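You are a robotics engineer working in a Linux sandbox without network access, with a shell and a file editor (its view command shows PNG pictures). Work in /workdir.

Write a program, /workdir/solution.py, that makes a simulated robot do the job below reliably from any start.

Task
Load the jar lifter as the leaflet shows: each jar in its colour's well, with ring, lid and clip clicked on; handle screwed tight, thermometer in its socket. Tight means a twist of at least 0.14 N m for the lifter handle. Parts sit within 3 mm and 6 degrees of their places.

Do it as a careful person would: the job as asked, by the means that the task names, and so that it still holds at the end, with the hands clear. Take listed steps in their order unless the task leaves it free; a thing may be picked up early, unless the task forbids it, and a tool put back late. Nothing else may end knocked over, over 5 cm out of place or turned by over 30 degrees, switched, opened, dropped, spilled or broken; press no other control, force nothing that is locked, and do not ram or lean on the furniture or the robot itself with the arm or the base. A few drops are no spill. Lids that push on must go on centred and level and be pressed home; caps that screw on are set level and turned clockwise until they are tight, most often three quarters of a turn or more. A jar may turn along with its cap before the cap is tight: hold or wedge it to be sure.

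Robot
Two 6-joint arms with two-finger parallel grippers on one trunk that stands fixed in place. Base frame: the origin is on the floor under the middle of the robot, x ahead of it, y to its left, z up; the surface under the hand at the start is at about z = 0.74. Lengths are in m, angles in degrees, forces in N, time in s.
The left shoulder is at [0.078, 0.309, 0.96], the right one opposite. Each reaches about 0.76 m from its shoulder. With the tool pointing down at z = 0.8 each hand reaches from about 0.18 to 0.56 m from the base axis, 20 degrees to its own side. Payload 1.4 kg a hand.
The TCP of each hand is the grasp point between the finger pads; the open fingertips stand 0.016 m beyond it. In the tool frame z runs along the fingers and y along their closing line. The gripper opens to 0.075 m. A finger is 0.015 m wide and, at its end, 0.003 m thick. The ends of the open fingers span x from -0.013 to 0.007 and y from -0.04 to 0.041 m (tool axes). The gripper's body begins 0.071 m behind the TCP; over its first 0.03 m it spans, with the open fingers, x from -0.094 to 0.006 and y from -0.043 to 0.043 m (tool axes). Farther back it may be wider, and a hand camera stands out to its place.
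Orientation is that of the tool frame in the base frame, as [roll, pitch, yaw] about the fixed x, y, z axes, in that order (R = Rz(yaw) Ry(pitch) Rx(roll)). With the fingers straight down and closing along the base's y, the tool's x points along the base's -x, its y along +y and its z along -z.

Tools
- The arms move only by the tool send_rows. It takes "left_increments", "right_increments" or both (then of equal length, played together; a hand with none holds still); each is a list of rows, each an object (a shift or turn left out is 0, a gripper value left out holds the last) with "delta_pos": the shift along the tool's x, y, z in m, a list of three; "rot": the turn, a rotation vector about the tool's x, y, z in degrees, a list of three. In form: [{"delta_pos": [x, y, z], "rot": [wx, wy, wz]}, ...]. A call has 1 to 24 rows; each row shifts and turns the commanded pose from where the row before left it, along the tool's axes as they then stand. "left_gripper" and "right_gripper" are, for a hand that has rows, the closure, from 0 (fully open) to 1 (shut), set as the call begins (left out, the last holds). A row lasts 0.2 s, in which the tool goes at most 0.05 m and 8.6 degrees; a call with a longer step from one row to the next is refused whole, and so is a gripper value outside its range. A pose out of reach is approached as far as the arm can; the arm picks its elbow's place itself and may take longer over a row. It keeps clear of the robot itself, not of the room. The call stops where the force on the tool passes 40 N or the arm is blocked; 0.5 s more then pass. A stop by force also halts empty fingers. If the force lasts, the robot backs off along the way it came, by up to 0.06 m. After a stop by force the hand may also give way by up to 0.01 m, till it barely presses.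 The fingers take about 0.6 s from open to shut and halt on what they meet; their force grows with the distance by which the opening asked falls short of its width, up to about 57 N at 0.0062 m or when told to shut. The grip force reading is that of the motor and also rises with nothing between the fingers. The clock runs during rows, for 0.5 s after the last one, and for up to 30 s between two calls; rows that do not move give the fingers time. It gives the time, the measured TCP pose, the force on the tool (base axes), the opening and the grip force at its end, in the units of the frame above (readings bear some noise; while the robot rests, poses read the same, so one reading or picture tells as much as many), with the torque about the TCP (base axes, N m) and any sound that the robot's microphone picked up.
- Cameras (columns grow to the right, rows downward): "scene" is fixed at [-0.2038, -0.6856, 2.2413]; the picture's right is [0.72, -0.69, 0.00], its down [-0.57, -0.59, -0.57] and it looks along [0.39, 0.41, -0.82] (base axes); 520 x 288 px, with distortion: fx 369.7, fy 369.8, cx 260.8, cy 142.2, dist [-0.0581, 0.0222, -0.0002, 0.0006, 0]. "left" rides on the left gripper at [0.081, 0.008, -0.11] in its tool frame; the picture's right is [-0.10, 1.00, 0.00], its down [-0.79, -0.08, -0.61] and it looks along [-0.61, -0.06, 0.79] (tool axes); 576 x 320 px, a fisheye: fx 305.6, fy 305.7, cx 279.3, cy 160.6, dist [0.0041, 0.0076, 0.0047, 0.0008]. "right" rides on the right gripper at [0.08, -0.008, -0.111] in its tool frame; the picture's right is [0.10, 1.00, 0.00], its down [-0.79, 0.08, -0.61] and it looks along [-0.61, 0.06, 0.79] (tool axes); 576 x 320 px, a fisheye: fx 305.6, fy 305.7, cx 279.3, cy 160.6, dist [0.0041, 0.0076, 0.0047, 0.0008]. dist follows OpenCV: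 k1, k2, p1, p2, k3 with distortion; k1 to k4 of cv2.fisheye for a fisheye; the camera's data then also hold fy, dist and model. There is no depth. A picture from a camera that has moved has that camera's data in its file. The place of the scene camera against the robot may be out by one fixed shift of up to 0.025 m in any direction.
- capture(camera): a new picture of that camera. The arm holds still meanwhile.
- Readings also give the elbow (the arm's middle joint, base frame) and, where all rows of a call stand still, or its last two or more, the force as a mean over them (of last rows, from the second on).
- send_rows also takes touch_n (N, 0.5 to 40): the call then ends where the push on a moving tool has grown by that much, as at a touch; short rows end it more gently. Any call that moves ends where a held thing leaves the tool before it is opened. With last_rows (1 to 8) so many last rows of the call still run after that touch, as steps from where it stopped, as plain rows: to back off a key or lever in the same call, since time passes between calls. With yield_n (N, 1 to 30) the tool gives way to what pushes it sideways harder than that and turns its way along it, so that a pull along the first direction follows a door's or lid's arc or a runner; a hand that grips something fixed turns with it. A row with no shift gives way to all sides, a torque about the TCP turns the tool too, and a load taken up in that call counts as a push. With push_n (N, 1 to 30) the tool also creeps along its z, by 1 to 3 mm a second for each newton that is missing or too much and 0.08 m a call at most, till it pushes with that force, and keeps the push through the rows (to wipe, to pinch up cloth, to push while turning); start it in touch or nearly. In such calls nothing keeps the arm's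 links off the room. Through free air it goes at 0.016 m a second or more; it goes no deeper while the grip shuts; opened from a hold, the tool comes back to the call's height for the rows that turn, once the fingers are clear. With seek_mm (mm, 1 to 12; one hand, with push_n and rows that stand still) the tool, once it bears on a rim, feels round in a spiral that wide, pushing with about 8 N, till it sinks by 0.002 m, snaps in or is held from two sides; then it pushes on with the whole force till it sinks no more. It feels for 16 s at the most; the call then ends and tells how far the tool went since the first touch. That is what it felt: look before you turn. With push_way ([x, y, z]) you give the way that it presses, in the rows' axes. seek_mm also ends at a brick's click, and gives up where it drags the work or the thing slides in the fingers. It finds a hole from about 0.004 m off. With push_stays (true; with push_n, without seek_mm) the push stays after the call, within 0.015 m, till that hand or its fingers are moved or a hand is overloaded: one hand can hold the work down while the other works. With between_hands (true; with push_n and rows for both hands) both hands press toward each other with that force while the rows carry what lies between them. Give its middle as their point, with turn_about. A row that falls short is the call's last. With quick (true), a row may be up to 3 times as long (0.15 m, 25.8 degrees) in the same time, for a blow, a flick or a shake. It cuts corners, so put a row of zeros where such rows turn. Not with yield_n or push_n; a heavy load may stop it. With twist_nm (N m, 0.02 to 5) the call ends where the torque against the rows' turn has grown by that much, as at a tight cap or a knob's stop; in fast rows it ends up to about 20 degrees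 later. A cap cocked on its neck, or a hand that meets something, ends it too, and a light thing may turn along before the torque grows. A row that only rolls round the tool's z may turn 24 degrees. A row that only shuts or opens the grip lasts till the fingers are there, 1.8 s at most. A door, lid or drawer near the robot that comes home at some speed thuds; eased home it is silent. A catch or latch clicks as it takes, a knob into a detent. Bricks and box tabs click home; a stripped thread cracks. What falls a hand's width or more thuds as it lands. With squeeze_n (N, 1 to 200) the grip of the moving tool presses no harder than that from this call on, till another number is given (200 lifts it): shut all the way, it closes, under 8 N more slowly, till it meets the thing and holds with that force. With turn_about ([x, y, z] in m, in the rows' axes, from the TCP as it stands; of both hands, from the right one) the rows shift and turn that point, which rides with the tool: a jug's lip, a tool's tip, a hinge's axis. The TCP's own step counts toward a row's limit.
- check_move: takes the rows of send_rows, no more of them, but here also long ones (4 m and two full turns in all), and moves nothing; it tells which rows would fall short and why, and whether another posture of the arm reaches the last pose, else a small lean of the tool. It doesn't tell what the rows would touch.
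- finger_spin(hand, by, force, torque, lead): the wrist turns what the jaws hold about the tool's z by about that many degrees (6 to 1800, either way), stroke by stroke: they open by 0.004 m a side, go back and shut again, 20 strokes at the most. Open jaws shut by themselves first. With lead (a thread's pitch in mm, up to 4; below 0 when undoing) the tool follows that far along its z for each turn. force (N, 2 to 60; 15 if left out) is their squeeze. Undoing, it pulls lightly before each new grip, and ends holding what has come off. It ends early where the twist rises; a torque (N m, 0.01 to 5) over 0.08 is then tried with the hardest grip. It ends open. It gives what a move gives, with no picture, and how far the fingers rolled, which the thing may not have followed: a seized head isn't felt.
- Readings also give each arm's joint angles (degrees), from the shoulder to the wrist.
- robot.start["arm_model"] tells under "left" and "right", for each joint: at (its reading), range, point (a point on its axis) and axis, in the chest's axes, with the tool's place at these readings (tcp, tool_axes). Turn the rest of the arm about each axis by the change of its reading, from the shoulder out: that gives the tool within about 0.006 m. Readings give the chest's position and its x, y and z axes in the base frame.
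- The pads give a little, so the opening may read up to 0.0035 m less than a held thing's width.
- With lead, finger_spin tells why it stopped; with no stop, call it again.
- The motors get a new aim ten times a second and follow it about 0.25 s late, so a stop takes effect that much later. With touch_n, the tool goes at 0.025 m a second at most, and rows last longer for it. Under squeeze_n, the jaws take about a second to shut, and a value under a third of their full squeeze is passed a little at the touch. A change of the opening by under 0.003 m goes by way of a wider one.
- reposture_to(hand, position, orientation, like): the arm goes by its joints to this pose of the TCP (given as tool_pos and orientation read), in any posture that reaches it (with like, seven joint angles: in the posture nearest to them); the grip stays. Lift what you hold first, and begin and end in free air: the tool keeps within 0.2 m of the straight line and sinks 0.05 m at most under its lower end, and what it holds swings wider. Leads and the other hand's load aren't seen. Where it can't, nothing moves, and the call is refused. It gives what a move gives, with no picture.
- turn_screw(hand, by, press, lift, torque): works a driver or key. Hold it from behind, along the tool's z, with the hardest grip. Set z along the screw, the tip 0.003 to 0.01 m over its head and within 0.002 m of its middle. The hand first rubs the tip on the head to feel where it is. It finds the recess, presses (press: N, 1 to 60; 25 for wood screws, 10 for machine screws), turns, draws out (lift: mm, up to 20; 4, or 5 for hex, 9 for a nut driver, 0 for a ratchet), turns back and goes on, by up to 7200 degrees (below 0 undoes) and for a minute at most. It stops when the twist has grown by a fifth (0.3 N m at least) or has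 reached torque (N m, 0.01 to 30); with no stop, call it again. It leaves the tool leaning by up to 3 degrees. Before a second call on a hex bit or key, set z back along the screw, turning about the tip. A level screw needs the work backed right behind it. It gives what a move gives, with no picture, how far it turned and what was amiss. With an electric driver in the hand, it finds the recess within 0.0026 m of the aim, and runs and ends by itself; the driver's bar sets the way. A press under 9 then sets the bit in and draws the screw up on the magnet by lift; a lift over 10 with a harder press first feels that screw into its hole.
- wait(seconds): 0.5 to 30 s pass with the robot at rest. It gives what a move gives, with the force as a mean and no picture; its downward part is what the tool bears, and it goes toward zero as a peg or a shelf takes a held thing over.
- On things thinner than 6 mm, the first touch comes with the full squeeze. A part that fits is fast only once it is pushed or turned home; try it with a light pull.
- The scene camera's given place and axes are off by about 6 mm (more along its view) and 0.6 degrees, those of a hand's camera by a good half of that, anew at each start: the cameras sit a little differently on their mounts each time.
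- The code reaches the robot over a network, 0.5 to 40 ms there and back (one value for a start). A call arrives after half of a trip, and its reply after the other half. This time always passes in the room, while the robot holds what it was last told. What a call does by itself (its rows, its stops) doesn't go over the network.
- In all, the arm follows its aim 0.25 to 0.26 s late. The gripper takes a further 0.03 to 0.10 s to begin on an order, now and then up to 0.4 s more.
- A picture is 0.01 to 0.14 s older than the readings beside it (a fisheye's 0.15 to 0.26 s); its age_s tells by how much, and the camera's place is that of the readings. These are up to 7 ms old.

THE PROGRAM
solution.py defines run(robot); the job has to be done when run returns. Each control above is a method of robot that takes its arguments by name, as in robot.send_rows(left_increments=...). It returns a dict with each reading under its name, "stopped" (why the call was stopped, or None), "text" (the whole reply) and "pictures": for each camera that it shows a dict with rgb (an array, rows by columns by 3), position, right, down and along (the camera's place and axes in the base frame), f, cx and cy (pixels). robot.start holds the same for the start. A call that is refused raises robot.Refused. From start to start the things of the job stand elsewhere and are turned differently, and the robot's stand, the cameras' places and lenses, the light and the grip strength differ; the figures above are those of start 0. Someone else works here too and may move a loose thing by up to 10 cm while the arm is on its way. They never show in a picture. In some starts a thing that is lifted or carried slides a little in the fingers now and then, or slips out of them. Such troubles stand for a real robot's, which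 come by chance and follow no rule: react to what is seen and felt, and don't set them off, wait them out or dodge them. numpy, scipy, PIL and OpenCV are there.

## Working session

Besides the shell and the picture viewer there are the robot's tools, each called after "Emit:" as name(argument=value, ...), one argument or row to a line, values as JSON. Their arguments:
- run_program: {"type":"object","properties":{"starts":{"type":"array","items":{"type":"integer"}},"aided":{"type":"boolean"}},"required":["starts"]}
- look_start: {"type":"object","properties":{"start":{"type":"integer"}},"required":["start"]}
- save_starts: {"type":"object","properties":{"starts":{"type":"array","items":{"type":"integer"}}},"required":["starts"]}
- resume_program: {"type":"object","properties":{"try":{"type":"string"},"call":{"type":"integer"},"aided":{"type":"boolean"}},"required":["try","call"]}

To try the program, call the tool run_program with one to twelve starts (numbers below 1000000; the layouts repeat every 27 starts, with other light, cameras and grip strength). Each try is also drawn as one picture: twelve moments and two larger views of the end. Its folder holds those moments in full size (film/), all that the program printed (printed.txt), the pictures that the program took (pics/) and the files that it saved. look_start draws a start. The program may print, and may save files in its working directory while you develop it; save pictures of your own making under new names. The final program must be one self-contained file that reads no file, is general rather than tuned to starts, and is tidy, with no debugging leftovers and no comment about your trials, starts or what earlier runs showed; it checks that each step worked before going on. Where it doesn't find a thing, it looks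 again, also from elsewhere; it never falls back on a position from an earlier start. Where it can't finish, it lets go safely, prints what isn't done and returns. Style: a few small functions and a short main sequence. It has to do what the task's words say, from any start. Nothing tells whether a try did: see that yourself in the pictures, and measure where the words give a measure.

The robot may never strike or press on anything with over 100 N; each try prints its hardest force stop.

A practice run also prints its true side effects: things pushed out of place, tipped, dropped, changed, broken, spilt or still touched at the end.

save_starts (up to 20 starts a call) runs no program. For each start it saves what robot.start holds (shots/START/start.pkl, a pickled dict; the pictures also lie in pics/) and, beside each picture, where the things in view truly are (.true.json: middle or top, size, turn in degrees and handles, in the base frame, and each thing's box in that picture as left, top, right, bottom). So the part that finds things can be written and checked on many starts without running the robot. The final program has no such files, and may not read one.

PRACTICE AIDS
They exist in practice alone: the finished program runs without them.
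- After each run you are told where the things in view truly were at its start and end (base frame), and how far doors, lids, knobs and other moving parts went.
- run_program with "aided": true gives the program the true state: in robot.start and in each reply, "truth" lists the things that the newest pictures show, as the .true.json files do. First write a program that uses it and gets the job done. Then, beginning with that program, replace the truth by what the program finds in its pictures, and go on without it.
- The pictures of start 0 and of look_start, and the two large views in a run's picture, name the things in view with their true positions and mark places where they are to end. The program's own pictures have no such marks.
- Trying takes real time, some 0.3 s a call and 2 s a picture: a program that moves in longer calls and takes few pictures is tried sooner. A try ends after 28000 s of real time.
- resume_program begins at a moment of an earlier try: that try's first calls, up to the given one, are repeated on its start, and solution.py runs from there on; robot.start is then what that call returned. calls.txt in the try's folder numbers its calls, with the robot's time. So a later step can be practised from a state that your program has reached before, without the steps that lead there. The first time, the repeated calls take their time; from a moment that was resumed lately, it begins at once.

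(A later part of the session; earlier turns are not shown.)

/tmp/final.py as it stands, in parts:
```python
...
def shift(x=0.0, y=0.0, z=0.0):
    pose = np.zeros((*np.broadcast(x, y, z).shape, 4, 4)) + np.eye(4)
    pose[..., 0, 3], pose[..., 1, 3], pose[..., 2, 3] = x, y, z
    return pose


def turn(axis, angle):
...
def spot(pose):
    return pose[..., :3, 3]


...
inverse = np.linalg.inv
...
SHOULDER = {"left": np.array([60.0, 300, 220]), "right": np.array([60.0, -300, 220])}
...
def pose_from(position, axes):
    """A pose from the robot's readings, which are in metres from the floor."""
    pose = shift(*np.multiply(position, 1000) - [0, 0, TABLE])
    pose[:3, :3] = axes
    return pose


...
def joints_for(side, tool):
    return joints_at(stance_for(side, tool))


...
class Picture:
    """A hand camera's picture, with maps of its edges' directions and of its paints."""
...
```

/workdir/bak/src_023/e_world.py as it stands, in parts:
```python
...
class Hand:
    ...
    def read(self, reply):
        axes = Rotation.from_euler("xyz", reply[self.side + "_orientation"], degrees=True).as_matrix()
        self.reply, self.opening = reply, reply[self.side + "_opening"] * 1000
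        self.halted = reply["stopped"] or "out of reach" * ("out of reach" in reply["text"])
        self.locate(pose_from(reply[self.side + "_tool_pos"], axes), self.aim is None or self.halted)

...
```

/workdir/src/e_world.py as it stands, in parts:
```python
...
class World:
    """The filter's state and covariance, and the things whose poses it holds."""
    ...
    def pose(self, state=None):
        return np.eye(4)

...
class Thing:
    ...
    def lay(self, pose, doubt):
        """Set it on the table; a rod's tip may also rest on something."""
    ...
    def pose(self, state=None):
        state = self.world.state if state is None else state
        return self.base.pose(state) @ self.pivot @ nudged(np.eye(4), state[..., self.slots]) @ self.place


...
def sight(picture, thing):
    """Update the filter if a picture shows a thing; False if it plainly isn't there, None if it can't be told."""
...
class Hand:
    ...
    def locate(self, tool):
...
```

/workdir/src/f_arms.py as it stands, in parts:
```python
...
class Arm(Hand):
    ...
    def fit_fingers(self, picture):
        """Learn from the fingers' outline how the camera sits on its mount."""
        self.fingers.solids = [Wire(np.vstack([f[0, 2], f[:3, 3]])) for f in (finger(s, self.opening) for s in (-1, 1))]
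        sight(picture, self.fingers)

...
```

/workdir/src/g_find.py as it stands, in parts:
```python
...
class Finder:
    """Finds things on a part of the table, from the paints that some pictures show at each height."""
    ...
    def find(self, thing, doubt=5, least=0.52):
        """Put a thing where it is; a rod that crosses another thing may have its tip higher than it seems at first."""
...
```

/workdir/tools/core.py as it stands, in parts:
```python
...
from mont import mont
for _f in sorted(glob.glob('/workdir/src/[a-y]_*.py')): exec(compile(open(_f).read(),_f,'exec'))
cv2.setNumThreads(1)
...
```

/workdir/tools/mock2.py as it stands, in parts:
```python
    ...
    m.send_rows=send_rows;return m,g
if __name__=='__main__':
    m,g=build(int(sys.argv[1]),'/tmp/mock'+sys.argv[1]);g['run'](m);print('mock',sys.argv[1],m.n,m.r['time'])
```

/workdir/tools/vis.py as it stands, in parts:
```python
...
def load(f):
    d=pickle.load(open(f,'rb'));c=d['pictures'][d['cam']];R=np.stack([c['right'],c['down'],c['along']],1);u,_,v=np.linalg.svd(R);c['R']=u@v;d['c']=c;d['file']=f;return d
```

View /workdir/runs/038_start1020/film.png

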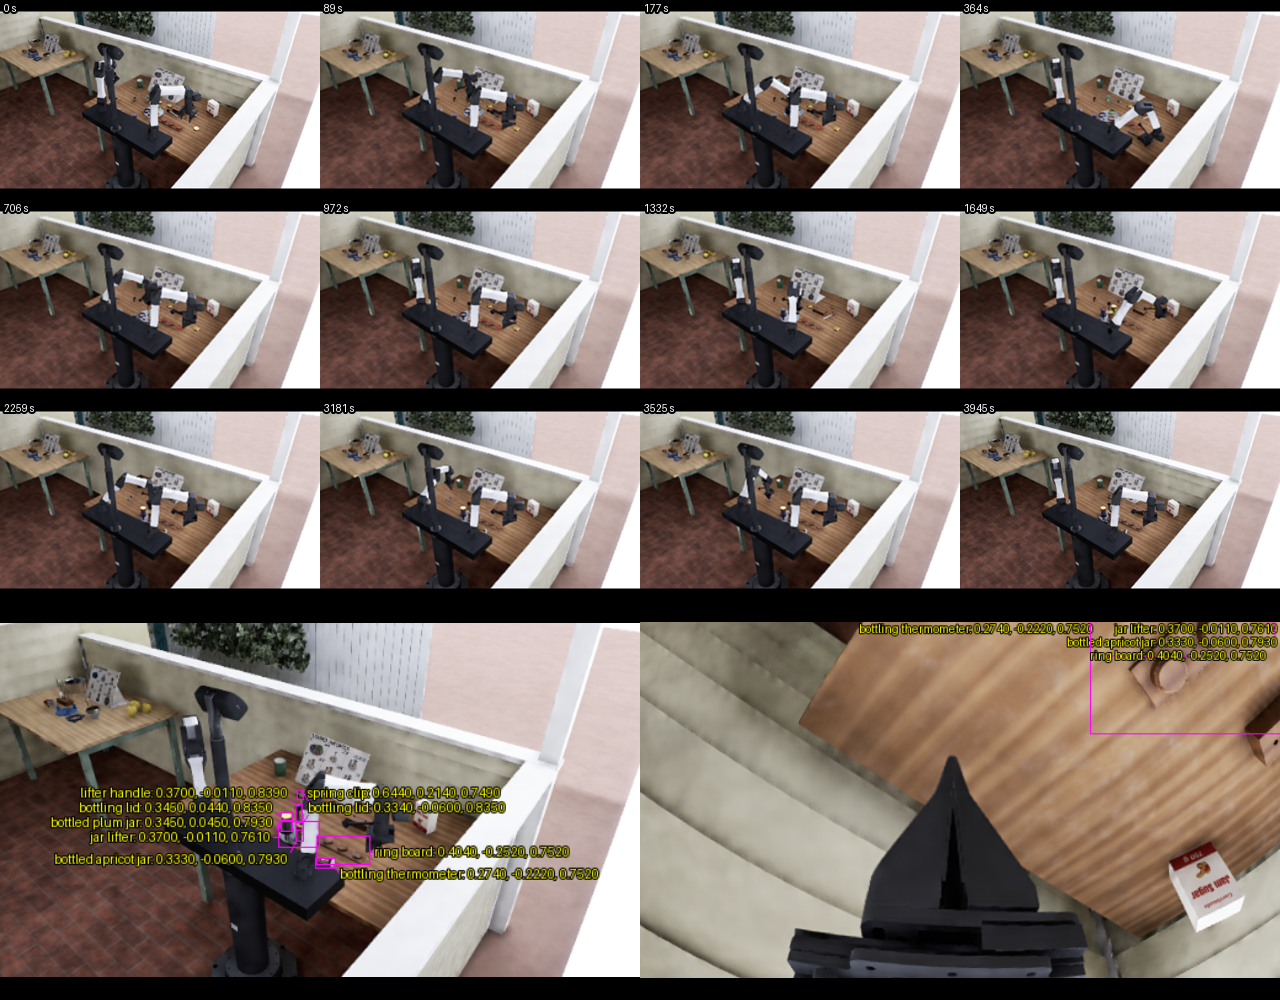

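```bash
cd /workdir && python3 - <<'E'
import glob,json,numpy as np
from PIL import Image,ImageDraw
num=lambda f:int(f.split('/')[-1].split('_')[0])
F=sorted(glob.glob('runs/038_start1020/pics/*t.json'),key=num)
print(len(F),num(F[-1]))
R=[]
for f in F:
    d=json.load(open(f));p=np.array(d['position'])
    if num(f)>1250 and p[2]<0.93: R.append((f,p));print(f.split('/')[-1],(p*1000).round(),np.round(d['along'],2))
E
sed -n 140,220p src/j_skills.py; sed -n 8,45p src/c_models.py
```

```text
473 1889
1255_left.json [452. 479. 845.] [ 0.16 -0.84 -0.52]
1260_left.json [454. 479. 845.] [ 0.15 -0.84 -0.52]
1303_left.json [440. 494. 909.] [ 0.16 -0.83 -0.53]
1305_left.json [447. 478. 858.] [ 0.17 -0.84 -0.52]
1311_left.json [454. 480. 844.] [ 0.13 -0.85 -0.51]
1316_left.json [458. 481. 844.] [ 0.1  -0.85 -0.51]
1321_left.json [460. 482. 844.] [ 0.08 -0.85 -0.51]
1367_left.json [474. 225. 909.] [-0.03  0.84 -0.54]
1369_left.json [473. 242. 860.] [-0.03  0.84 -0.54]
1375_left.json [480. 241. 847.] [-0.06  0.84 -0.54]
1380_left.json [480. 242. 846.] [-0.06  0.84 -0.54]
1385_left.json [482. 241. 847.] [-0.08  0.84 -0.54]
1426_left.json [446. 495. 908.] [ 0.11 -0.84 -0.53]
1428_left.json [449. 478. 857.] [ 0.11 -0.84 -0.53]
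1434_left.json [454. 478. 845.] [ 0.08 -0.85 -0.53]
1439_left.json [455. 478. 845.] [ 0.08 -0.85 -0.52]
1444_left.json [457. 479. 845.] [ 0.06 -0.85 -0.52]
1485_left.json [446. 221. 912.] [ 0.08  0.84 -0.54]
1487_left.json [446. 239. 858.] [ 0.08  0.84 -0.54]
1493_left.json [452. 239. 846.] [ 0.05  0.85 -0.53]
1498_left.json [458. 238. 846.] [ 0.01  0.84 -0.54]
1503_left.json [458. 238. 847.] [ 0.02  0.84 -0.54]
1542_left.json [446. 489. 912.] [ 0.56 -0.6  -0.57]
1546_left.json [450. 222. 911.] [ 0.05  0.84 -0.54]
1548_left.json [451. 238. 859.] [ 0.06  0.84 -0.54]
1554_left.json [454. 239. 846.] [ 0.04  0.85 -0.53]
1559_left.json [463. 239. 845.] [-0.02  0.85 -0.53]
1564_left.json [462. 239. 845.] [-0.01  0.85 -0.53]
1608_left.json [446. 222. 911.] [ 0.05  0.83 -0.55]
1610_left.json [446. 239. 860.] [ 0.05  0.84 -0.54]
1616_left.json [450. 241. 847.] [ 0.03  0.84 -0.54]
1621_left.json [456. 240. 846.] [ 0.    0.85 -0.53]
1626_left.json [461. 240. 846.] [-0.03  0.84 -0.54]
1666_left.json [424. 472. 925.] [ 0.58 -0.5  -0.65]
1671_left.json [458. 221. 912.] [-0.02  0.84 -0.55]
1673_left.json [456. 239. 861.] [-0.02  0.84 -0.54]
1679_left.json [459. 240. 847.] [-0.03  0.84 -0.54]
1684_left.json [466. 240. 847.] [-0.07  0.84 -0.54]
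1689_left.json [468. 239. 846.] [-0.08  0.84 -0.54]
1732_left.json [434. 492. 908.] [ 0.1  -0.84 -0.53]
1734_left.json [436. 476. 858.] [ 0.11 -0.84 -0.53]
1740_left.json [438. 475. 845.] [ 0.1  -0.85 -0.52]
1745_left.json [444. 480. 843.] [ 0.05 -0.86 -0.51]
1750_left.json [442. 479. 844.] [ 0.07 -0.85 -0.52]
1796_left.json [428. 366. 929.] [ 0.1   0.02 -0.99]
1798_left.json [428. 370. 909.] [ 0.1   0.01 -0.99]
1805_left.json [438. 410. 810.] [ 0.   -1.   -0.06]
1811_left.json [436. 402. 803.] [-0.   -1.   -0.06]
1813_left.json [432. 436. 833.] [ 0.   -1.   -0.05]
1846_left.json [460. 355. 904.] [ 0.43 -0.53 -0.73]
1848_left.json [371. 166. 914.] [ 0.54 -0.12 -0.83]
1857_right.json [285. 147. 838.] [ 0.99 -0.05 -0.09]
1861_right.json [481. -87. 896.] [ 0.5   0.85 -0.15]
1868_left.json [438. 234. 917.] [-0.01 -0.09 -1.  ]
1870_left.json [438. 236. 896.] [-0.03 -0.08 -1.  ]
1872_left.json [441. 235. 897.] [-0.04 -0.08 -1.  ]
1879_left.json [424. 341. 811.] [ 0.83 -0.53  0.16]
1886_left.json [426. 342. 810.] [ 0.84 -0.52  0.14]
1888_left.json [394. 362. 834.] [ 0.84 -0.52  0.15]
1889_left.json [394. 362. 834.] [ 0.84 -0.52  0.15]
        if other.kind not in HOLDS:
            return rake(other)
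        grasp = best_grasp(other, other.pose())
        if grasp.cost < NEVER:
            return pick(other, grasp)
    rake(part)


def take_up(world, seat):
    """Take up a part for a seat: by a grasp that can fit it if there is a good one, or else to set it down better."""
    parts = world.loose([seat.kind])
    parts = [part for part in parts if size(spot(part.pose() - seat.pose())) < 40] or parts
    if not parts:
        raise Impasse(f"no {seat.kind} is to be seen")
    leans = leans_at(parts[0], seat.pose())
    least = min(costs.min() for costs in leans.values())
    if least == NEVER:
        raise Setback(f"the seat for the {seat.kind} is out of reach")
    for prior, limit, chances in ((leans, least + 1.5 + seat.detours, 2), (None, NEVER, 0)):
        grasps = [(best_grasp(part, part.pose(), prior), part) for part in parts if not burdens(part)]
        for grasp, part in sorted(grasps, key=lambda pair: pair[0].cost):
            if grasp.cost < limit:
                seat.detours += not chances
                return pick(part, grasp, chances)
    uncover(min(parts, key=remoteness))


def withdraw(arm):
    """Take a hand clear of the work; it keeps a part that it still holds."""
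    if arm.held:
        part, arm.held = arm.held, None
        arm.send([arm.joints] * 8)
        if arm.opening > 1.5:
            arm.held = part
        else:
            over_lifter = size(middle(part) - middle(arm.world.lifter)) < 100
            part.lay(part.pose() if over_lifter else shift(*middle(part)) @ LIES[part.kind][0], 5).fallen = True
    elif arm.opening > 1.5:
        let_go(arm)
    arm.glide(shift(z=35) @ arm.pose(), 4, free=False)
    if not arm.held:
        arm.travel(arm.home)
    **{jar: [Tube("glass", 28, 0, 70.6), Tube("any", 18.6, 73, 82.5), Fruit(paint, 18.6, 82.5, 82.5),
             Fruit(paint, 18, 2, 60)] for jar, (_, paint) in JARS.items()},
    "ring": [Tube("red", 28, 0, 4, 22.5)],
    "lid": [Tube("gold", 24, 12.2, 15), Tube("gold", 26.3, 0, 12.2), Tube("glass", 21.6, 0, 0.1)],
    "clip": [box("black", (-10.2, 10.2), (-7.5, 7.5), (26.4, 37.7)), box("steel", (-31.6, 31.6), (-9, 9), (26, 26.4)),
             box("any", (31.2, 31.6), (-9, 9), (0, 26)), box("any", (-31.6, -31.2), (-9, 9), (0, 26))],
    "handle": [Tube("any", 11.9, 142.3, 146), Tube("black", 15.8, 122, 142.3), Tube("steel", 6.8, 0, 122, 3.3)],
    "thermometer": [Tube("steel", 18.9, 113.2, 126), Tube("steel", 3.2, 0, 113.2)],
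    "block": [box("brown", (-65, 65), (-35, 35), (0, 38))],
    "board": [box("brown", (-125, 125), (-36, 36), (0, 8)), *(Tube("any", 20.5, 8, 24, 0, (x, 0)) for x in (-86, 0, 86))],
    "shelf": [box("black", (-120, 140), (-460, 460), (90, 165))],
}
RODS = {"handle": shift(z=132), "thermometer": shift(z=120)}  # and where their heads are


def lies(middle, *ways):
    """Poses that have a thing's middle over the origin, one for each tilt and height."""
    return [shift(z=height) @ turn("x", tilt) @ shift(z=-middle) for tilt, height in ways]


# How things come to lie, the usual way first; a rod's head counts as its middle.
LIES = {
    **{kind: [np.eye(4)] for kind in SHAPES},
    **{jar: lies(40, (0, 40), (90, 28)) for jar in JARS},
    "ring": lies(2, (0, 2), (28, 15), (70, 27)),
    "lid": lies(7.5, (0, 7.5), (28, 19), (62, 27), (90, 26.3), (152, 19), (180, 7.5)),
    "clip": lies(26, (0, 26), (90, 9), (122, 12.5), (180, 11.7)),
    "handle": lies(132, (85.8, 16.7)),
    "thermometer": lies(120, (82, 19.7)),
}
# After how many degrees each thing that isn't round looks the same again.
TURNS = {"lifter": 360, "handle": 360, "thermometer": 360, "clip": 180, "block": 180, "board": 180}
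STOCK = ["lifter", *["ring"] * 3, "board", "block", *JARS, *["lid"] * 3, "handle", *["clip"] * 3, "thermometer"]
```

```bash
cd /workdir && python3 - <<'E'
from PIL import Image,ImageDraw
N=['1260','1303','1321','1367','1385','1444','1689','1796','1811']
out=Image.new('RGB',(576*3,320*3))
for i,n in enumerate(N):
    im=Image.open(f'runs/038_start1020/pics/{n}_left.png').convert('RGB');ImageDraw.Draw(im).text((3,3),n,fill='yellow');out.paste(im,(576*(i%3),320*(i//3)))
out.save('view/a.png')
E
```

```text
(no output)
```

View /workdir/view/a.png

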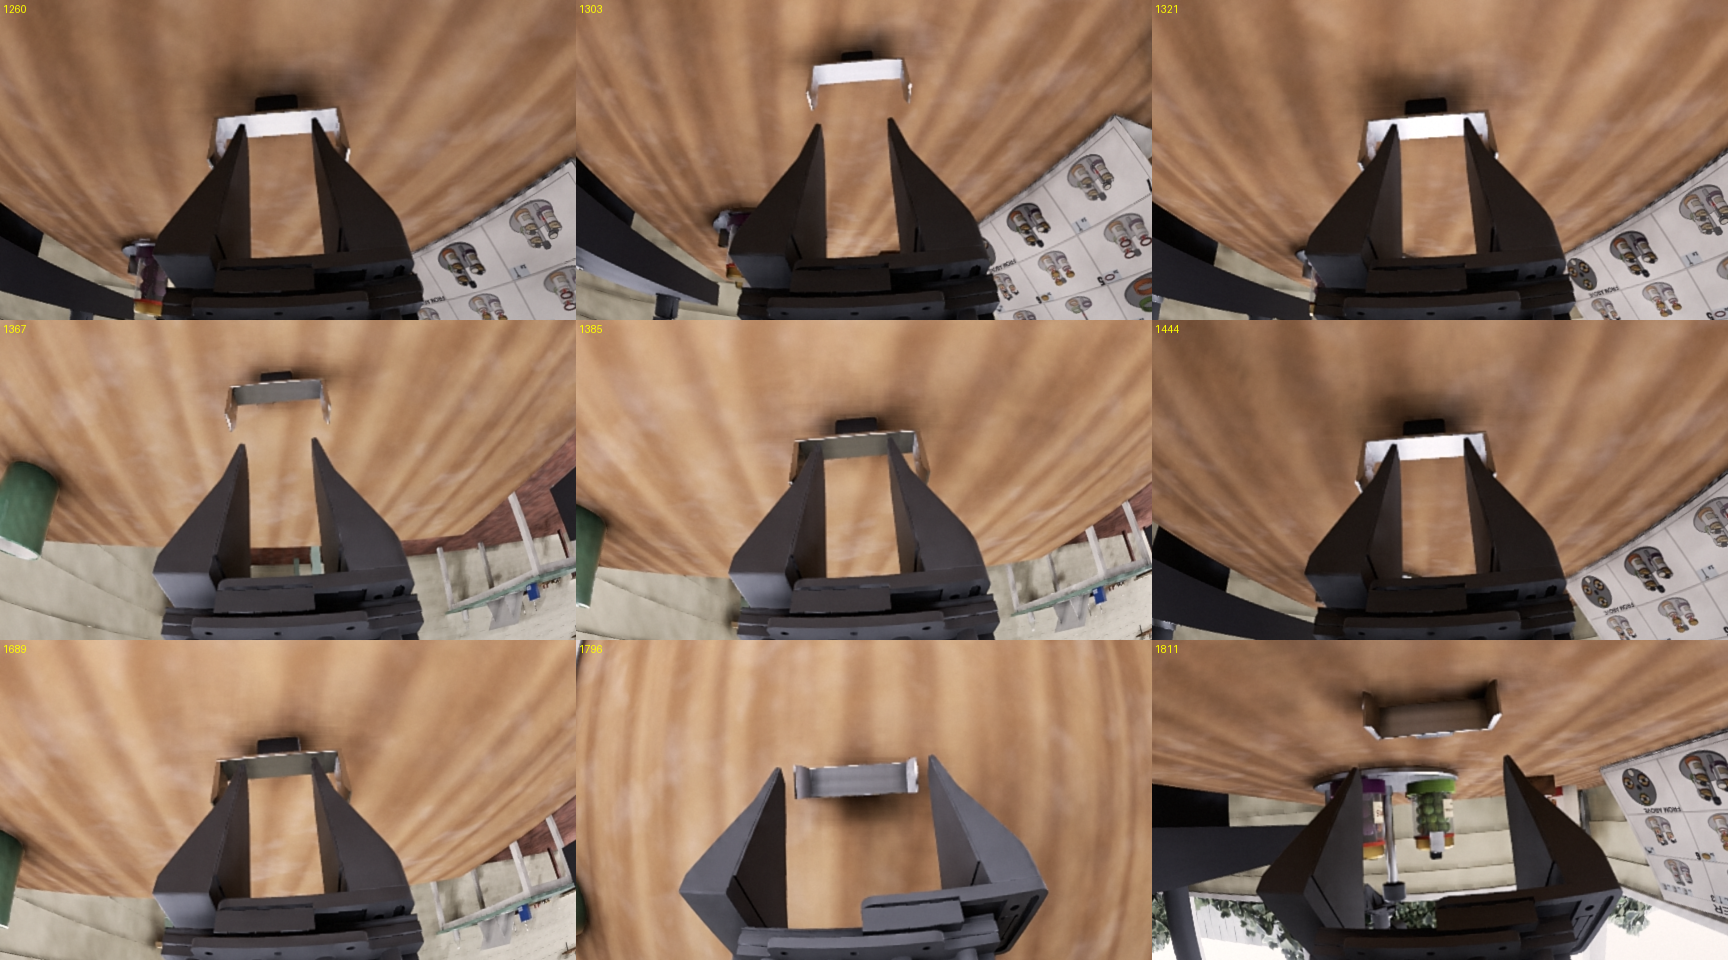

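```bash
cd /workdir && cat src/d_vision.py | sed -n 1,200p; grep -n "def lay" -A14 src/e_world.py; grep -n "def askew" -A4 src/e_world.py; grep -n "class Thing" -A16 src/e_world.py; grep -n "def locate" -A14 src/e_world.py; ls runs/038_start1020/pics | grep png | sort -n | awk -F_ '$1>1200 && $1<1430' | tr '\n' ' '; cat runs/038_start1020/pics/1260_left.json; nproc
```

```text
# ------------------------------------------------------------------------------------- pictures

# A tint is log(red / green), log(green / blue) and log(brightness), shifted so that the table reads WOOD.
# Glare pales a paint, so each is a line from a pale to a deep tint, with a width and a range of brightness.
WOOD = np.array([0.3, 0.36, 0])
PAINTS = {
    "green": ((-0.03, 0.2), (-0.25, 1.1), 0.06, (-9, 9)),
    "orange": ((0.3, 0.5), (0.68, 0.95), 0.06, (-9, 9)),
    "purple": ((0.17, -0.07), (0.7, -0.5), 0.07, (-9, 9)),
    "apricot": ((0.21, 0.11), (0.54, 0.52), 0.03, (-0.8, 9)),
    "red": ((0.62, 0.27), (1.1, 0.33), 0.08, (-9, 9)),
    "gold": ((0.1, 0.32), (0.32, 0.8), 0.065, (-9, 9)),
    "brown": ((0.28, 0.24), (0.56, 0.51), 0.024, (-9, 9)),
    "steel": ((0, 0), (0.14, 0.17), 0.04, (-0.2, 9)),
    "black": ((-0.02, -0.02), (0.08, 0.06), 0.04, (-9, -0.25)),
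    "grey": ((0, 0), (0.1, 0.12), 0.05, (-9, 9)),
}


def blurred(image, sigma):
    return cv2.GaussianBlur(image, (0, 0), sigma)


def lookup(image, pixels):
    u, v = np.moveaxis((pixels + 0.5).astype(np.int32), -1, 0)
    return image[v.clip(0, image.shape[0] - 1), u.clip(0, image.shape[1] - 1)]


class Picture:
    """A hand camera's picture, with maps of its edges' directions and of its paints."""

    def __init__(self, data, hand):
        self.data, self.hand, self.camera = data, copy.copy(hand), hand.camera(hand.world.state)
        self.rgb = blurred(data["rgb"].astype(np.float32), 0.6)
        self.inside = np.pad(np.ones(np.subtract(self.rgb.shape[:2], 8), bool), 4)
        self.free = self.inside & ~self.cover(hand.pose(), gripper(round(hand.opening))[:6])
        red, green, blue = np.moveaxis(np.log(self.rgb + 10), -1, 0)
        self.tint = np.dstack([red - green, green - blue, (red + green + blue) / 3])
        dx, dy = (cv2.Sobel(self.tint * np.float32([1.5, 1, 1]), -1, *d) / 8 for d in ((1, 0), (0, 1)))
        strength = np.sum(dx * dx + dy * dy, 2, keepdims=True) + 0.05**2
        self.grain = np.dstack([np.sum(dy * dy - dx * dx, 2), -2 * np.sum(dx * dy, 2)]) / strength
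        table = self.pixels(np.mgrid[200:650:15, -550:550:15, :1].reshape(3, -1).T)
        table = lookup(self.tint, table[lookup(self.free, table)])
        hand.table_tints += [np.median(table, 0)] if len(table) > 200 else []
        self.tint += np.float32(WOOD - np.median(hand.table_tints or [(0.25, 0.25, 4.6)], 0))
        self.paints = dict.fromkeys(["glass", "any"], self.free * np.uint8(255))

    def project(self, points):
        """Pixels of points that are given in the camera's frame."""
        lens, off = self.data, size(points[..., :2]) + 1e-9
        a = np.minimum(np.arctan2(off, points[..., 2]), 1.4)
        scale = a * np.polyval([*lens["dist"][::-1], 1], a * a) / off
        return points[..., :2] * scale[..., None] * [lens["f"], lens["fy"]] + [lens["cx"], lens["cy"]]

    def pixels(self, points):
        return self.project(moved(inverse(self.camera), points))

    def cover(self, pose, solids):
        """The pixels on or next to some solids."""
        cover = np.zeros(self.inside.shape, np.uint8)
        for solid in solids:
            outline = self.pixels(moved(pose, np.vstack([solid.skin, solid.edges(np.ones(3))[:, :3]])))
            cv2.fillConvexPoly(cover, cv2.convexHull(outline.round().astype(np.int32)), 1)
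        return cv2.dilate(cover, np.ones((7, 7), np.uint8)) > 0

    def paint(self, name):
        """How well each pixel fits a paint, from 0 to 1."""
        if name not in self.paints:
            pale, deep, width, lights = map(np.float32, PAINTS[name])
            colour, way, light = self.tint[..., :2] - pale, deep - pale, self.tint[..., 2]
            aside = size(colour - (colour @ way / (way @ way)).clip(0, 1)[..., None] * way)
            miss = (2 * aside / width - 2).clip(0) ** 2 + ((light - light.clip(*lights)) / 0.2) ** 2
            self.paints[name] = np.uint8(255 * np.exp(-miss.clip(0, 20)) * self.free)
        return self.paints[name] / np.float32(255)

    def edges_near(self, pixels, normals, reach):
        """How far along each normal the likeliest edge lies, and whether there is one."""
        steps = np.arange(-reach - 0.75, reach + 0.8, 0.25)
        grid = (pixels[:, None] + normals[:, None] * steps[:, None]).astype(np.float32)
        colours = cv2.remap(self.rgb, grid[..., 0], grid[..., 1], cv2.INTER_CUBIC)
        slope, steps = size(colours[:, 4:] - colours[:, :-4]), steps[3:-3]
        before, here, after = slope[:, :-2], slope[:, 1:-1], slope[:, 2:]
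        peaks = here * (here >= np.maximum(before, after)) * np.exp(-(steps / reach) ** 2)
        best = np.arange(len(pixels)), peaks.argmax(1)
        fine = (before - after)[best] / np.minimum((before - 2 * here + after)[best], -1e-6) / 8
        return steps[best[1]] + fine.clip(-0.2, 0.2), peaks[best] > 3


89:    def lay(self, pose, doubt):
90-        """Set it on the table; a rod's tip may also rest on something."""
91-        if self.askew(pose):
92-            centre = shift(*moved(pose, self.skin).mean(0))
93-            return self.put(self.world, pose, [doubt] * 3 + [70 * doubt / self.extent] * 3, centre)
94-        yaw = doubt * 40 / self.extent * (self.kind in TURNS or abs(pose[2, 2]) < 0.5) + 0.01
95-        if self.kind not in RODS:
96-            return self.put(self.world, pose, [doubt, doubt, 0.02, 0.04, 0.04, yaw])
97-        head = pose @ RODS[self.kind] @ turn("z", angle(-pose[2, 0], pose[2, 1]))
98-        head[2, 3] = (LIES[self.kind][0] @ RODS[self.kind])[2, 3]
99-        spread = [doubt, doubt, 0.5, doubt / 2, 0.04, yaw]
100-        return self.put(self.world, head @ inverse(RODS[self.kind]), spread, head @ turn("x", -85))
101-
102-    def jolt(self, distance):
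103-        """Allow for its having slid about so far on the table or in the fingers."""
82:    def askew(self, pose):
83-        """Whether it, or a rod's head, would lean on something at this pose; rings also lie true on their pegs."""
84-        if self.kind in RODS:
85-            return ((pose - LIES[self.kind][0]) @ RODS[self.kind])[2, 3] > 4
86-        rests = [lie for lie in LIES[self.kind] if abs(lie[2, :3]).max() > 0.98] + [shift(z=20)] * (self.kind == "ring")
54:class Thing:
55-    """Some solids that ride on a base: the world, a hand or another thing."""
56-
57-    def __init__(self, world, kind, solids=None):
58-        self.world, self.kind, self.solids = world, kind, solids or SHAPES[kind]
59-        self.skin = np.vstack([solid.skin for solid in self.solids])
60-        self.slots, self.extent = world.claim([0.01] * 6), size(self.skin).max()
61-        self.base, self.pivot, self.place = world, np.eye(4), np.eye(4)
62-        self.berth, self.shoves, self.fallen = {"hand": 30, "shelf": 32}.get(kind, 0), 0, False
63-
64-    def rides_on(self, thing):
65-        return self is thing or isinstance(self.base, Thing) and self.base.rides_on(thing)
66-
67-    def riders(self):
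68-        """Itself and all that is seated on it."""
69-        return [thing for thing in self.world.things if thing.rides_on(self)]
70-
274:    def locate(self, tool):
275-        joints = joints_for(self.side, tool)
276-        keep = np.exp(-np.abs(joints - self.joints) / 3)
277-        self.world.fade(self.play, PLAY * np.sqrt(1 - keep**2), keep)
278-        self.joints, self.load = joints, weight_torques(frames(self.side, joints))
279-        self.lash = BACKLASH * np.tanh((self.load - STIFFNESS * (self.aim - joints)) / np.repeat([0.2, 0.05], 3))
280-
281-
1202_left.png 1204_left.png 1206_left.png 1209_left.png 1214_left.png 1216_left.png 1219_left.png 1224_left.png 1236_left.png 1238_left.png 1242_left.png 1244_left.png 1250_left.png 1255_left.png 1260_left.png 1270_left.png 1272_left.png 1275_left.png 1277_left.png 1279_left.png 1284_right.png 1286_right.png 1288_right.png 1290_right.png 1295_left.png 1298_left.png 1300_left.png 1303_left.png 1305_left.png 1311_left.png 1316_left.png 1321_left.png 1331_left.png 1333_left.png 1336_left.png 1338_left.png 1340_left.png 1345_right.png 1347_right.png 1350_right.png 1352_right.png 1354_right.png 1359_left.png 1361_left.png 1363_left.png 1367_left.png 1369_left.png 1375_left.png 1380_left.png 1385_left.png 1395_left.png 1397_left.png 1400_left.png 1402_left.png 1404_left.png 1409_right.png 1411_right.png 1413_right.png 1418_left.png 1421_left.png 1423_left.png 1426_left.png 1428_left.png {"position": [0.4544, 0.4792, 0.8452], "right": [0.9859, 0.1661, 0.0171], "down": [0.0725, -0.5182, 0.8522], "along": [0.1504, -0.839, -0.5229], "f": 305.6, "cx": 279.3, "cy": 160.6, "fy": 305.7, "dist": [0.0041, 0.0076, 0.0047, 0.0008], "model": "fisheye", "age_s": 0.167}2
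```

```bash
cd /workdir && sed -n 86,88p src/e_world.py; sed -n '/^class Match/,/^def sight/p' src/e_world.py; sed -n '/^def sight/,+22p' src/e_world.py; cat > tools/v1.py <<'E'
import glob,json,sys,pickle,time
from PIL import Image
exec(''.join(open(f).read() for f in sorted(glob.glob('/workdir/src/[a-y]_*.py'))))
np.set_printoptions(precision=2,suppress=True,linewidth=200)
RUN='038_start1020'
num=lambda f:int(f.split('/')[-1].split('_')[0])
FILES={num(f):f for f in sorted(glob.glob(f'/workdir/runs/{RUN}/pics/*t.json'),key=num) if num(f)}
def data(f): return dict(json.load(open(f)),rgb=np.array(Image.open(f[:-4]+'png').convert('RGB')))
class R: start=pickle.load(open('/workdir/shots/1020/start.pkl','rb'))
w=World();A={s:Arm(R,w,s) for s in SHOULDER}
def pic(n,opening=0):
    d=data(FILES[n]);a=A['left' if 'left' in FILES[n] else 'right']
    M=np.transpose([d['right'],d['down'],d['along']]);M=Rotation.from_matrix(M).as_matrix()
    t=pose_from(d['position'],M)@inverse(a.lens);a.aim=joints_for(a.side,t);a.locate(t);a.opening=opening
    return Picture(d,a)
def calib():
    N=list(FILES);k=0
    while not Finder(w,[pic(N[k])]).find(w.lifter,25): k+=1
    for i,n in enumerate(N[k+1:k+14]):
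        p=pic(n,75*(i%6%2));A[p.hand.side].fit_fingers(p);print(n,sight(p,w.lifter),end=' ')
    print(spot(w.lifter.pose()))
    w.lifter.lay(shift(370,-11)@turn('z',-96),5)
tilt=lambda p:np.degrees(np.arccos(np.clip(p[2,2],-1,1)))
check=Finder.check
def check2(s,t):
    b=t.pose();m=check(s,t)
    if m>.3: print('   %3.0f -> %3.0f'%(tilt(b),tilt(t.pose())),spot(b@shift(z=26)).round(),spot(t.pose()@shift(z=26)).round(),'%.2f'%m)
    return m
Finder.check=check2
if __name__=='__main__':
    calib();c=next(t for t in w.stock if t.kind=='clip')
    for n in (1270,1272,1275,1277,1279): pic(n)
    for g in [(1298,1300),(1361,1363),(1421,1423)]:
        c.fallen=True;print(g);Finder(w,[pic(n) for n in g],np.array([[350,250],[570,470]])).find(c);print(' =>',tilt(c.pose()))
E
```

```text
        rests = [lie for lie in LIES[self.kind] if abs(lie[2, :3]).max() > 0.98] + [shift(z=20)] * (self.kind == "ring")
        return self.kind in HOLDS and size((rests - pose)[:, 2] * [20, 20, 20, 1]).min() > 2.5

class Match:
    """The best fit of a thing to a picture, within what the filter allows."""

    def __init__(self, picture, thing):
        self.picture, self.thing, self.world = picture, thing, thing.world
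        self.mask = picture.inside if thing.kind == "fingers" else picture.free
        self.edge = self.colour = self.seen = self.merit = 0.0
        self.z = np.zeros(6)
        root = np.linalg.cholesky(self.world.cov + 1e-9 * np.eye(len(self.world.cov)))
        doubt = step_between(self.relative(self.world.state), self.relative(self.world.state + root.T / 100))
        self.modes = np.linalg.svd(doubt, full_matrices=False)[0].T @ root.T
        ray = np.linspace(spot(picture.camera), spot(thing.pose()), 20)
        self.screens = [t for t in self.world.things if t not in (thing, picture.hand.body)
                        and np.min(size(ray - spot(t.pose())) - np.linspace(10, 10 + thing.extent, 20)) < t.extent]
        if self.outline(loosely=True):
            fits = [copy.copy(self).fit(z) for z in (self.z, self.search())]
            vars(self).update(vars(max(fits, key=lambda m: m.merit - 0.003 * m.z @ m.z)))
            self.merit *= size(self.z) < 5.5

    def fit(self, z):
        self.z = z
        if all(self.outline() and self.refine(reach) for reach in (3, 2)):
            self.edge = np.mean(self.trust * np.exp(-self.miss**2 / 2))
            fits = [lookup(self.picture.paint(p), self.pixels(skin)[0]).mean() for p, skin in self.skins.items()]
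            self.colour = np.mean(fits or self.edge)
            self.merit = 0.8 * self.edge + 0.2 * self.colour
        return self

    def relative(self, state):
        return inverse(self.picture.hand.camera(state)) @ self.thing.pose(state)

    def states(self):
        """The filter's state for this fit, and that state changed a little by each of the six modes of doubt."""
        return self.world.state + (self.z + np.eye(7, 6, -1) / 100) @ self.modes

    def pixels(self, points):
        """Where points of the thing show, and how that changes with the modes."""
        pixels = self.picture.project(moved(self.relative(self.states()), points))
        return pixels[0], (pixels[1:] - pixels[0]) * 100

    def outline(self, loosely=False):
        """Choose the edge and skin points that can be seen; False if they are too few."""
        thing, mask = self.thing, self.picture.inside if loosely else self.mask
        eye = spot(inverse(self.relative(self.world.state + self.z @ self.modes)))

        def bare(points, things):
            pose = thing.pose()
            return self.world.unhidden(moved(pose, points), moved(pose, eye)[0], things, thing.kind not in RODS)

        lines = np.vstack([s.edges(eye) for s in thing.solids])
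        lines = lines[bare(lines[:, :3], [thing])]
        shown = bare(lines[:, :3], self.screens) & lookup(self.mask, self.pixels(lines[:, :3])[0])
        self.points, self.seen = lines[shown, :3], shown.mean()
        along = self.pixels(self.points + lines[shown, 3:] / 10)[0] - self.pixels(self.points)[0]
        du, dv = (along / (size(along)[:, None] + 1e-9)).T
        self.normals, self.grain = np.stack([dv, -du], 1), np.stack([du * du - dv * dv, 2 * du * dv], 1)
        self.skins, upright = {}, thing.kind in RODS and thing.pose()[2, 2] > 0.7  # then its steel mirrors the table
        for paint in sorted({s.paint for s in thing.solids if s.paint != "steel" or not upright} & set(PAINTS)):
            skin = np.vstack([s.skin for s in thing.solids if s.paint == paint])
            skin = skin[bare(skin, self.screens + [thing]) & lookup(self.picture.free, self.pixels(skin)[0])]
            if len(skin) > 3:
                self.skins[paint] = skin[::1 + len(skin) // 40]
        return len(self.points) >= 12

    def search(self):
        """Try many poses against ever sharper maps of edges and paints."""
        rng, few = np.random.default_rng(0), slice(None, None, 1 + len(self.points) // 150)
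        best, width = np.zeros((1, 6)), 1.3 * np.eye(6)
        for sigma in (6, 3, 1.5, 0.8):
            start, slopes = self.pixels(self.points[few])
            axes, spread, _ = np.linalg.svd(slopes.reshape(6, -1) / np.sqrt(len(start)), full_matrices=False)
            if spread[0] < 1.5 * sigma and sigma > 1:
                continue
            z = best[rng.integers(len(best), size=1500)] + rng.normal(size=(1500, 6)) @ width
            grain = blurred(self.picture.grain * self.mask[..., None], sigma)
            score = np.sum(lookup(grain, start + np.tensordot(z - self.z, slopes, 1)) * self.grain[few], 2).mean(1)
            for paint, skin in self.skins.items():
                start, slopes = self.pixels(skin)
                fits = lookup(blurred(self.picture.paint(paint), sigma), start + np.tensordot(z - self.z, slopes, 1))
                score += 0.6 * fits.mean(1) / len(self.skins)
            best = z[np.argsort(0.004 * np.sum(z * z, 1) - score)[:15]]
            self.z, width = best[0], (axes * np.minimum(0.7, 0.8 * sigma / (spread + 1e-9))).T
        return self.z

    def refine(self, reach):
        start = self.pixels(self.points)[0]
        offset, found = self.picture.edges_near(start, self.normals, reach)
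        goal = start + self.normals * offset[:, None]
        self.trust = found * (np.sum(lookup(self.picture.grain, goal) * self.grain, 1) / 0.4).clip(0, 1)
        for _ in range(4):
            pixels, slopes = self.pixels(self.points)
            self.miss, rows = np.sum((goal - pixels) * self.normals, 1), np.sum(slopes * self.normals, 2)
            weight = self.trust / (1 + (4 * self.miss / reach) ** 2) / (0.3 + len(goal) / 150)
            self.information = (rows * weight) @ rows.T + np.eye(6)
            self.z = self.z + np.linalg.solve(self.information, rows @ (weight * self.miss) - self.z)
            if self.thing.kind in RODS:
                self.keep_above_table()
        return True

    def keep_above_table(self):
        heights = (self.thing.pose(self.states()) - LIES[self.thing.kind][0])[:, 2, 3]
        slopes = (heights[1:] - heights[0]) * 100
        way = np.linalg.solve(self.information, slopes)
        self.z = self.z - way * min(0, heights[0]) / (slopes @ way + 0.01)

    def accept(self):
        self.world.state = self.world.state + self.z @ self.modes
        self.world.cov = self.world.cov - self.modes.T @ (np.eye(6) - inverse(self.information)) @ self.modes


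def sight(picture, thing):
def sight(picture, thing):
    """Update the filter if a picture shows a thing; False if it plainly isn't there, None if it can't be told."""
    world, cov, match = thing.world, thing.world.cov, Match(picture, thing)
    if match.seen > 0.3 and match.merit < 0.78 and thing.kind in STOCK and not isinstance(thing.base, Thing):
        thing.jolt(7)
        jolted, gain = Match(picture, thing), 0.18 if thing.kind in RODS and thing.base is not world else 0.08
        match, world.cov = (jolted, world.cov) if jolted.merit > max(match.merit, 0.42) + gain else (match, cov)
    if match.seen > 0.15 and match.merit > 0.42:
        match.accept()
        return True
    return False if match.seen > (0.35 if match.edge < 0.2 else 0.6) else None


PLAY = np.array([0.1, 0.08, 0.08, 0.12, 0.12, 0.12])
BACKLASH = np.array([0.17, 0, 0, 0.1, 0.1, 0.05])
STIFFNESS = np.radians([80, 80, 80, 10, 10, 10])  # N m per degree


class Hand:
    """Where a hand truly is: its motors' readings, corrected by the filter."""

    def __init__(self, world, side):
        self.world, self.side, self.joints, self.aim = world, side, np.zeros(6), np.zeros(6)
```

Emit:
save_starts(
  starts=[1020],
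)

```text
shots/1020: start.pkl, pics/000_scene.true.json, pics/000_right.true.json, pics/000_left.true.json
```

```bash
cd /workdir && time timeout 200 python3 tools/v1.py; ls runs/038_start1020/pics | grep png | sort -n | awk -F_ '($1>1150 && $1<1245) || $1>1430' | sed 's/.png//' | tr '\n' ' '
```

```text
     0 ->   0 [456. -12.  26.] [449.   4.  26.] 0.85
9 True 11 True 14 True 16 True 19 True 21 True 28 True 31 True 33 True 36 True 38 True 41 True 48 True [456.3   7.9   0. ]
(1298, 1300)
     0 ->   0 [486. 374.  26.] [486. 374.  26.] 0.38
    90 ->  90 [494. 374.   9.] [494. 374.   9.] 0.40
    90 ->  90 [494. 366.   9.] [494. 366.   9.] 0.37
   122 -> 133 [494. 374.  13.] [482. 363.   9.] 0.38
   122 -> 143 [494. 366.  13.] [486. 367.   0.] 0.40
   122 -> 112 [494. 374.  13.] [487. 363.   6.] 0.34
   122 -> 113 [494. 370.  24.] [486. 358.  17.] 0.45
   122 -> 143 [490. 366.  24.] [484. 364.   7.] 0.46
   122 -> 112 [490. 370.  24.] [483. 360.  12.] 0.39
   180 -> 180 [494. 366.  12.] [486. 362.  12.] 0.56
   180 -> 180 [494. 366.  12.] [485. 361.  12.] 0.58
   180 -> 177 [490. 362.  24.] [484. 362.  11.] 0.54
   180 -> 172 [494. 366.  24.] [484. 362.  15.] 0.46
   180 -> 160 [490. 374.  36.] [482. 364.  20.] 0.37
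 => 179.9990833571859
(1361, 1363)
   180 -> 180 [485. 361.  12.] [482. 360.  12.] 0.56
     0 ->   0 [494. 358.  26.] [487. 357.  26.] 0.37
     0 ->  16 [498. 354.  38.] [489. 357.  19.] 0.41
     0 ->  10 [494. 354.  38.] [484. 362.  25.] 0.39
    90 ->  90 [502. 358.   9.] [502. 358.   9.] 0.32
    90 ->  90 [502. 366.   9.] [502. 366.   9.] 0.39
    90 ->  90 [502. 358.   9.] [502. 358.   9.] 0.31
    90 ->  90 [502. 358.  21.] [502. 358.  21.] 0.37
   122 -> 105 [506. 366.  13.] [493. 357.   4.] 0.43
   122 -> 152 [506. 358.  13.] [491. 359.  11.] 0.46
   122 -> 103 [502. 366.  13.] [491. 357.   2.] 0.45
   122 -> 140 [498. 366.  24.] [489. 360.  10.] 0.38
   122 -> 145 [498. 366.  24.] [490. 359.  18.] 0.41
   180 -> 180 [506. 362.  12.] [491. 359.  12.] 0.54
   180 -> 180 [506. 362.  12.] [490. 359.  12.] 0.43
   180 -> 174 [502. 362.  24.] [490. 360.  13.] 0.49
   180 -> 180 [510. 366.  24.] [510. 366.  24.] 0.31
   180 -> 176 [506. 362.  24.] [491. 360.  12.] 0.53
 => 179.99819095920995
(1421, 1423)
   180 -> 180 [482. 360.  12.] [479. 359.  12.] 0.61
     0 ->   0 [478. 350.  26.] [481. 352.  26.] 0.35
     0 ->   0 [486. 330.  50.] [486. 330.  50.] 0.37
     0 ->   0 [486. 330.  50.] [486. 330.  50.] 0.30
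     0 ->  20 [478. 342.  38.] [479. 348.  28.] 0.35
    90 ->  90 [482. 362.   9.] [478. 365.   9.] 0.38
    90 ->  90 [482. 362.   9.] [480. 364.   9.] 0.37
    90 -> 107 [482. 338.  33.] [480. 352.  30.] 0.38
    90 ->  90 [482. 342.  21.] [482. 342.  21.] 0.35
   122 -> 124 [478. 366.  13.] [475. 371.   8.] 0.33
   122 -> 125 [478. 362.  13.] [478. 365.  18.] 0.38
   122 -> 124 [478. 362.  13.] [479. 365.  17.] 0.38
   122 -> 125 [478. 358.  24.] [475. 361.  24.] 0.39
   122 -> 125 [482. 358.  24.] [477. 362.  22.] 0.41
   122 -> 125 [482. 354.  24.] [477. 361.  21.] 0.38
   180 -> 180 [478. 358.  12.] [478. 359.  12.] 0.61
   180 -> 180 [482. 358.  12.] [479. 358.  12.] 0.61
   180 -> 180 [482. 362.  12.] [482. 362.  12.] 0.34
   180 -> 173 [482. 354.  24.] [480. 359.   9.] 0.51
   180 -> 175 [482. 354.  24.] [479. 360.   8.] 0.51
   180 -> 175 [478. 354.  24.] [478. 359.  10.] 0.53
 => 179.9990761159193
1155_right 1158_right 1160_right 1165_left 1168_left 1170_left 1173_left 1175_left 1179_left 1182_left 1186_left 1192_left 1194_left 1195_left 1198_left 1200_left 1202_left 1204_left 1206_left 1209_left 1214_left 1216_left 1219_left 1224_left 1236_left 1238_left 1242_left 1244_left 1434_left 1439_left 1444_left 1454_left 1456_left 1459_left 1461_left 1463_left 1468_right 1471_right 1473_right 1478_left 1480_left 1482_left 1485_left 1487_left 1493_left 1498_left 1503_left 1513_left 1515_left 1518_left 1520_left 1522_left 1527_right 1530_right 1532_right 1536_left 1540_left 1542_left 1546_left 1548_left 1554_left 1559_left 1564_left 1574_left 1576_left 1579_left 1581_left 1583_left 1588_right 1590_right 1593_right 1595_right 1599_left 1602_left 1605_left 1608_left 1610_left 1616_left 1621_left 1626_left 1636_left 1638_left 1641_left 1643_left 1645_left 1650_right 1652_right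 1655_right 1657_right 1661_left 1664_left 1666_left 1671_left 1673_left 1679_left 1684_left 1689_left 1699_left 1701_left 1704_left 1706_left 1708_left 1713_right 1715_right 1718_right 1720_right 1724_left 1727_left 1729_left 1732_left 1734_left 1740_left 1745_left 1750_left 1761_left 1763_left 1766_left 1768_left 1770_left 1775_right 1777_right 1780_right 1782_right 1786_left 1789_left 1791_left 1794_left 1796_left 1798_left 1801_left 1805_left 1811_left 1813_left 1817_left 1819_left 1823_left 1825_left 1827_left 1832_right 1834_right 1837_right 1839_right 1843_left 1846_left 1848_left 1852_right 1857_right 1861_right 1866_left 1868_left 1870_left 1872_left 1875_left 1879_left 1886_left 1888_left 1889_left real	0m28.020s
user	0m44.479s
sys	0m0.418s
```

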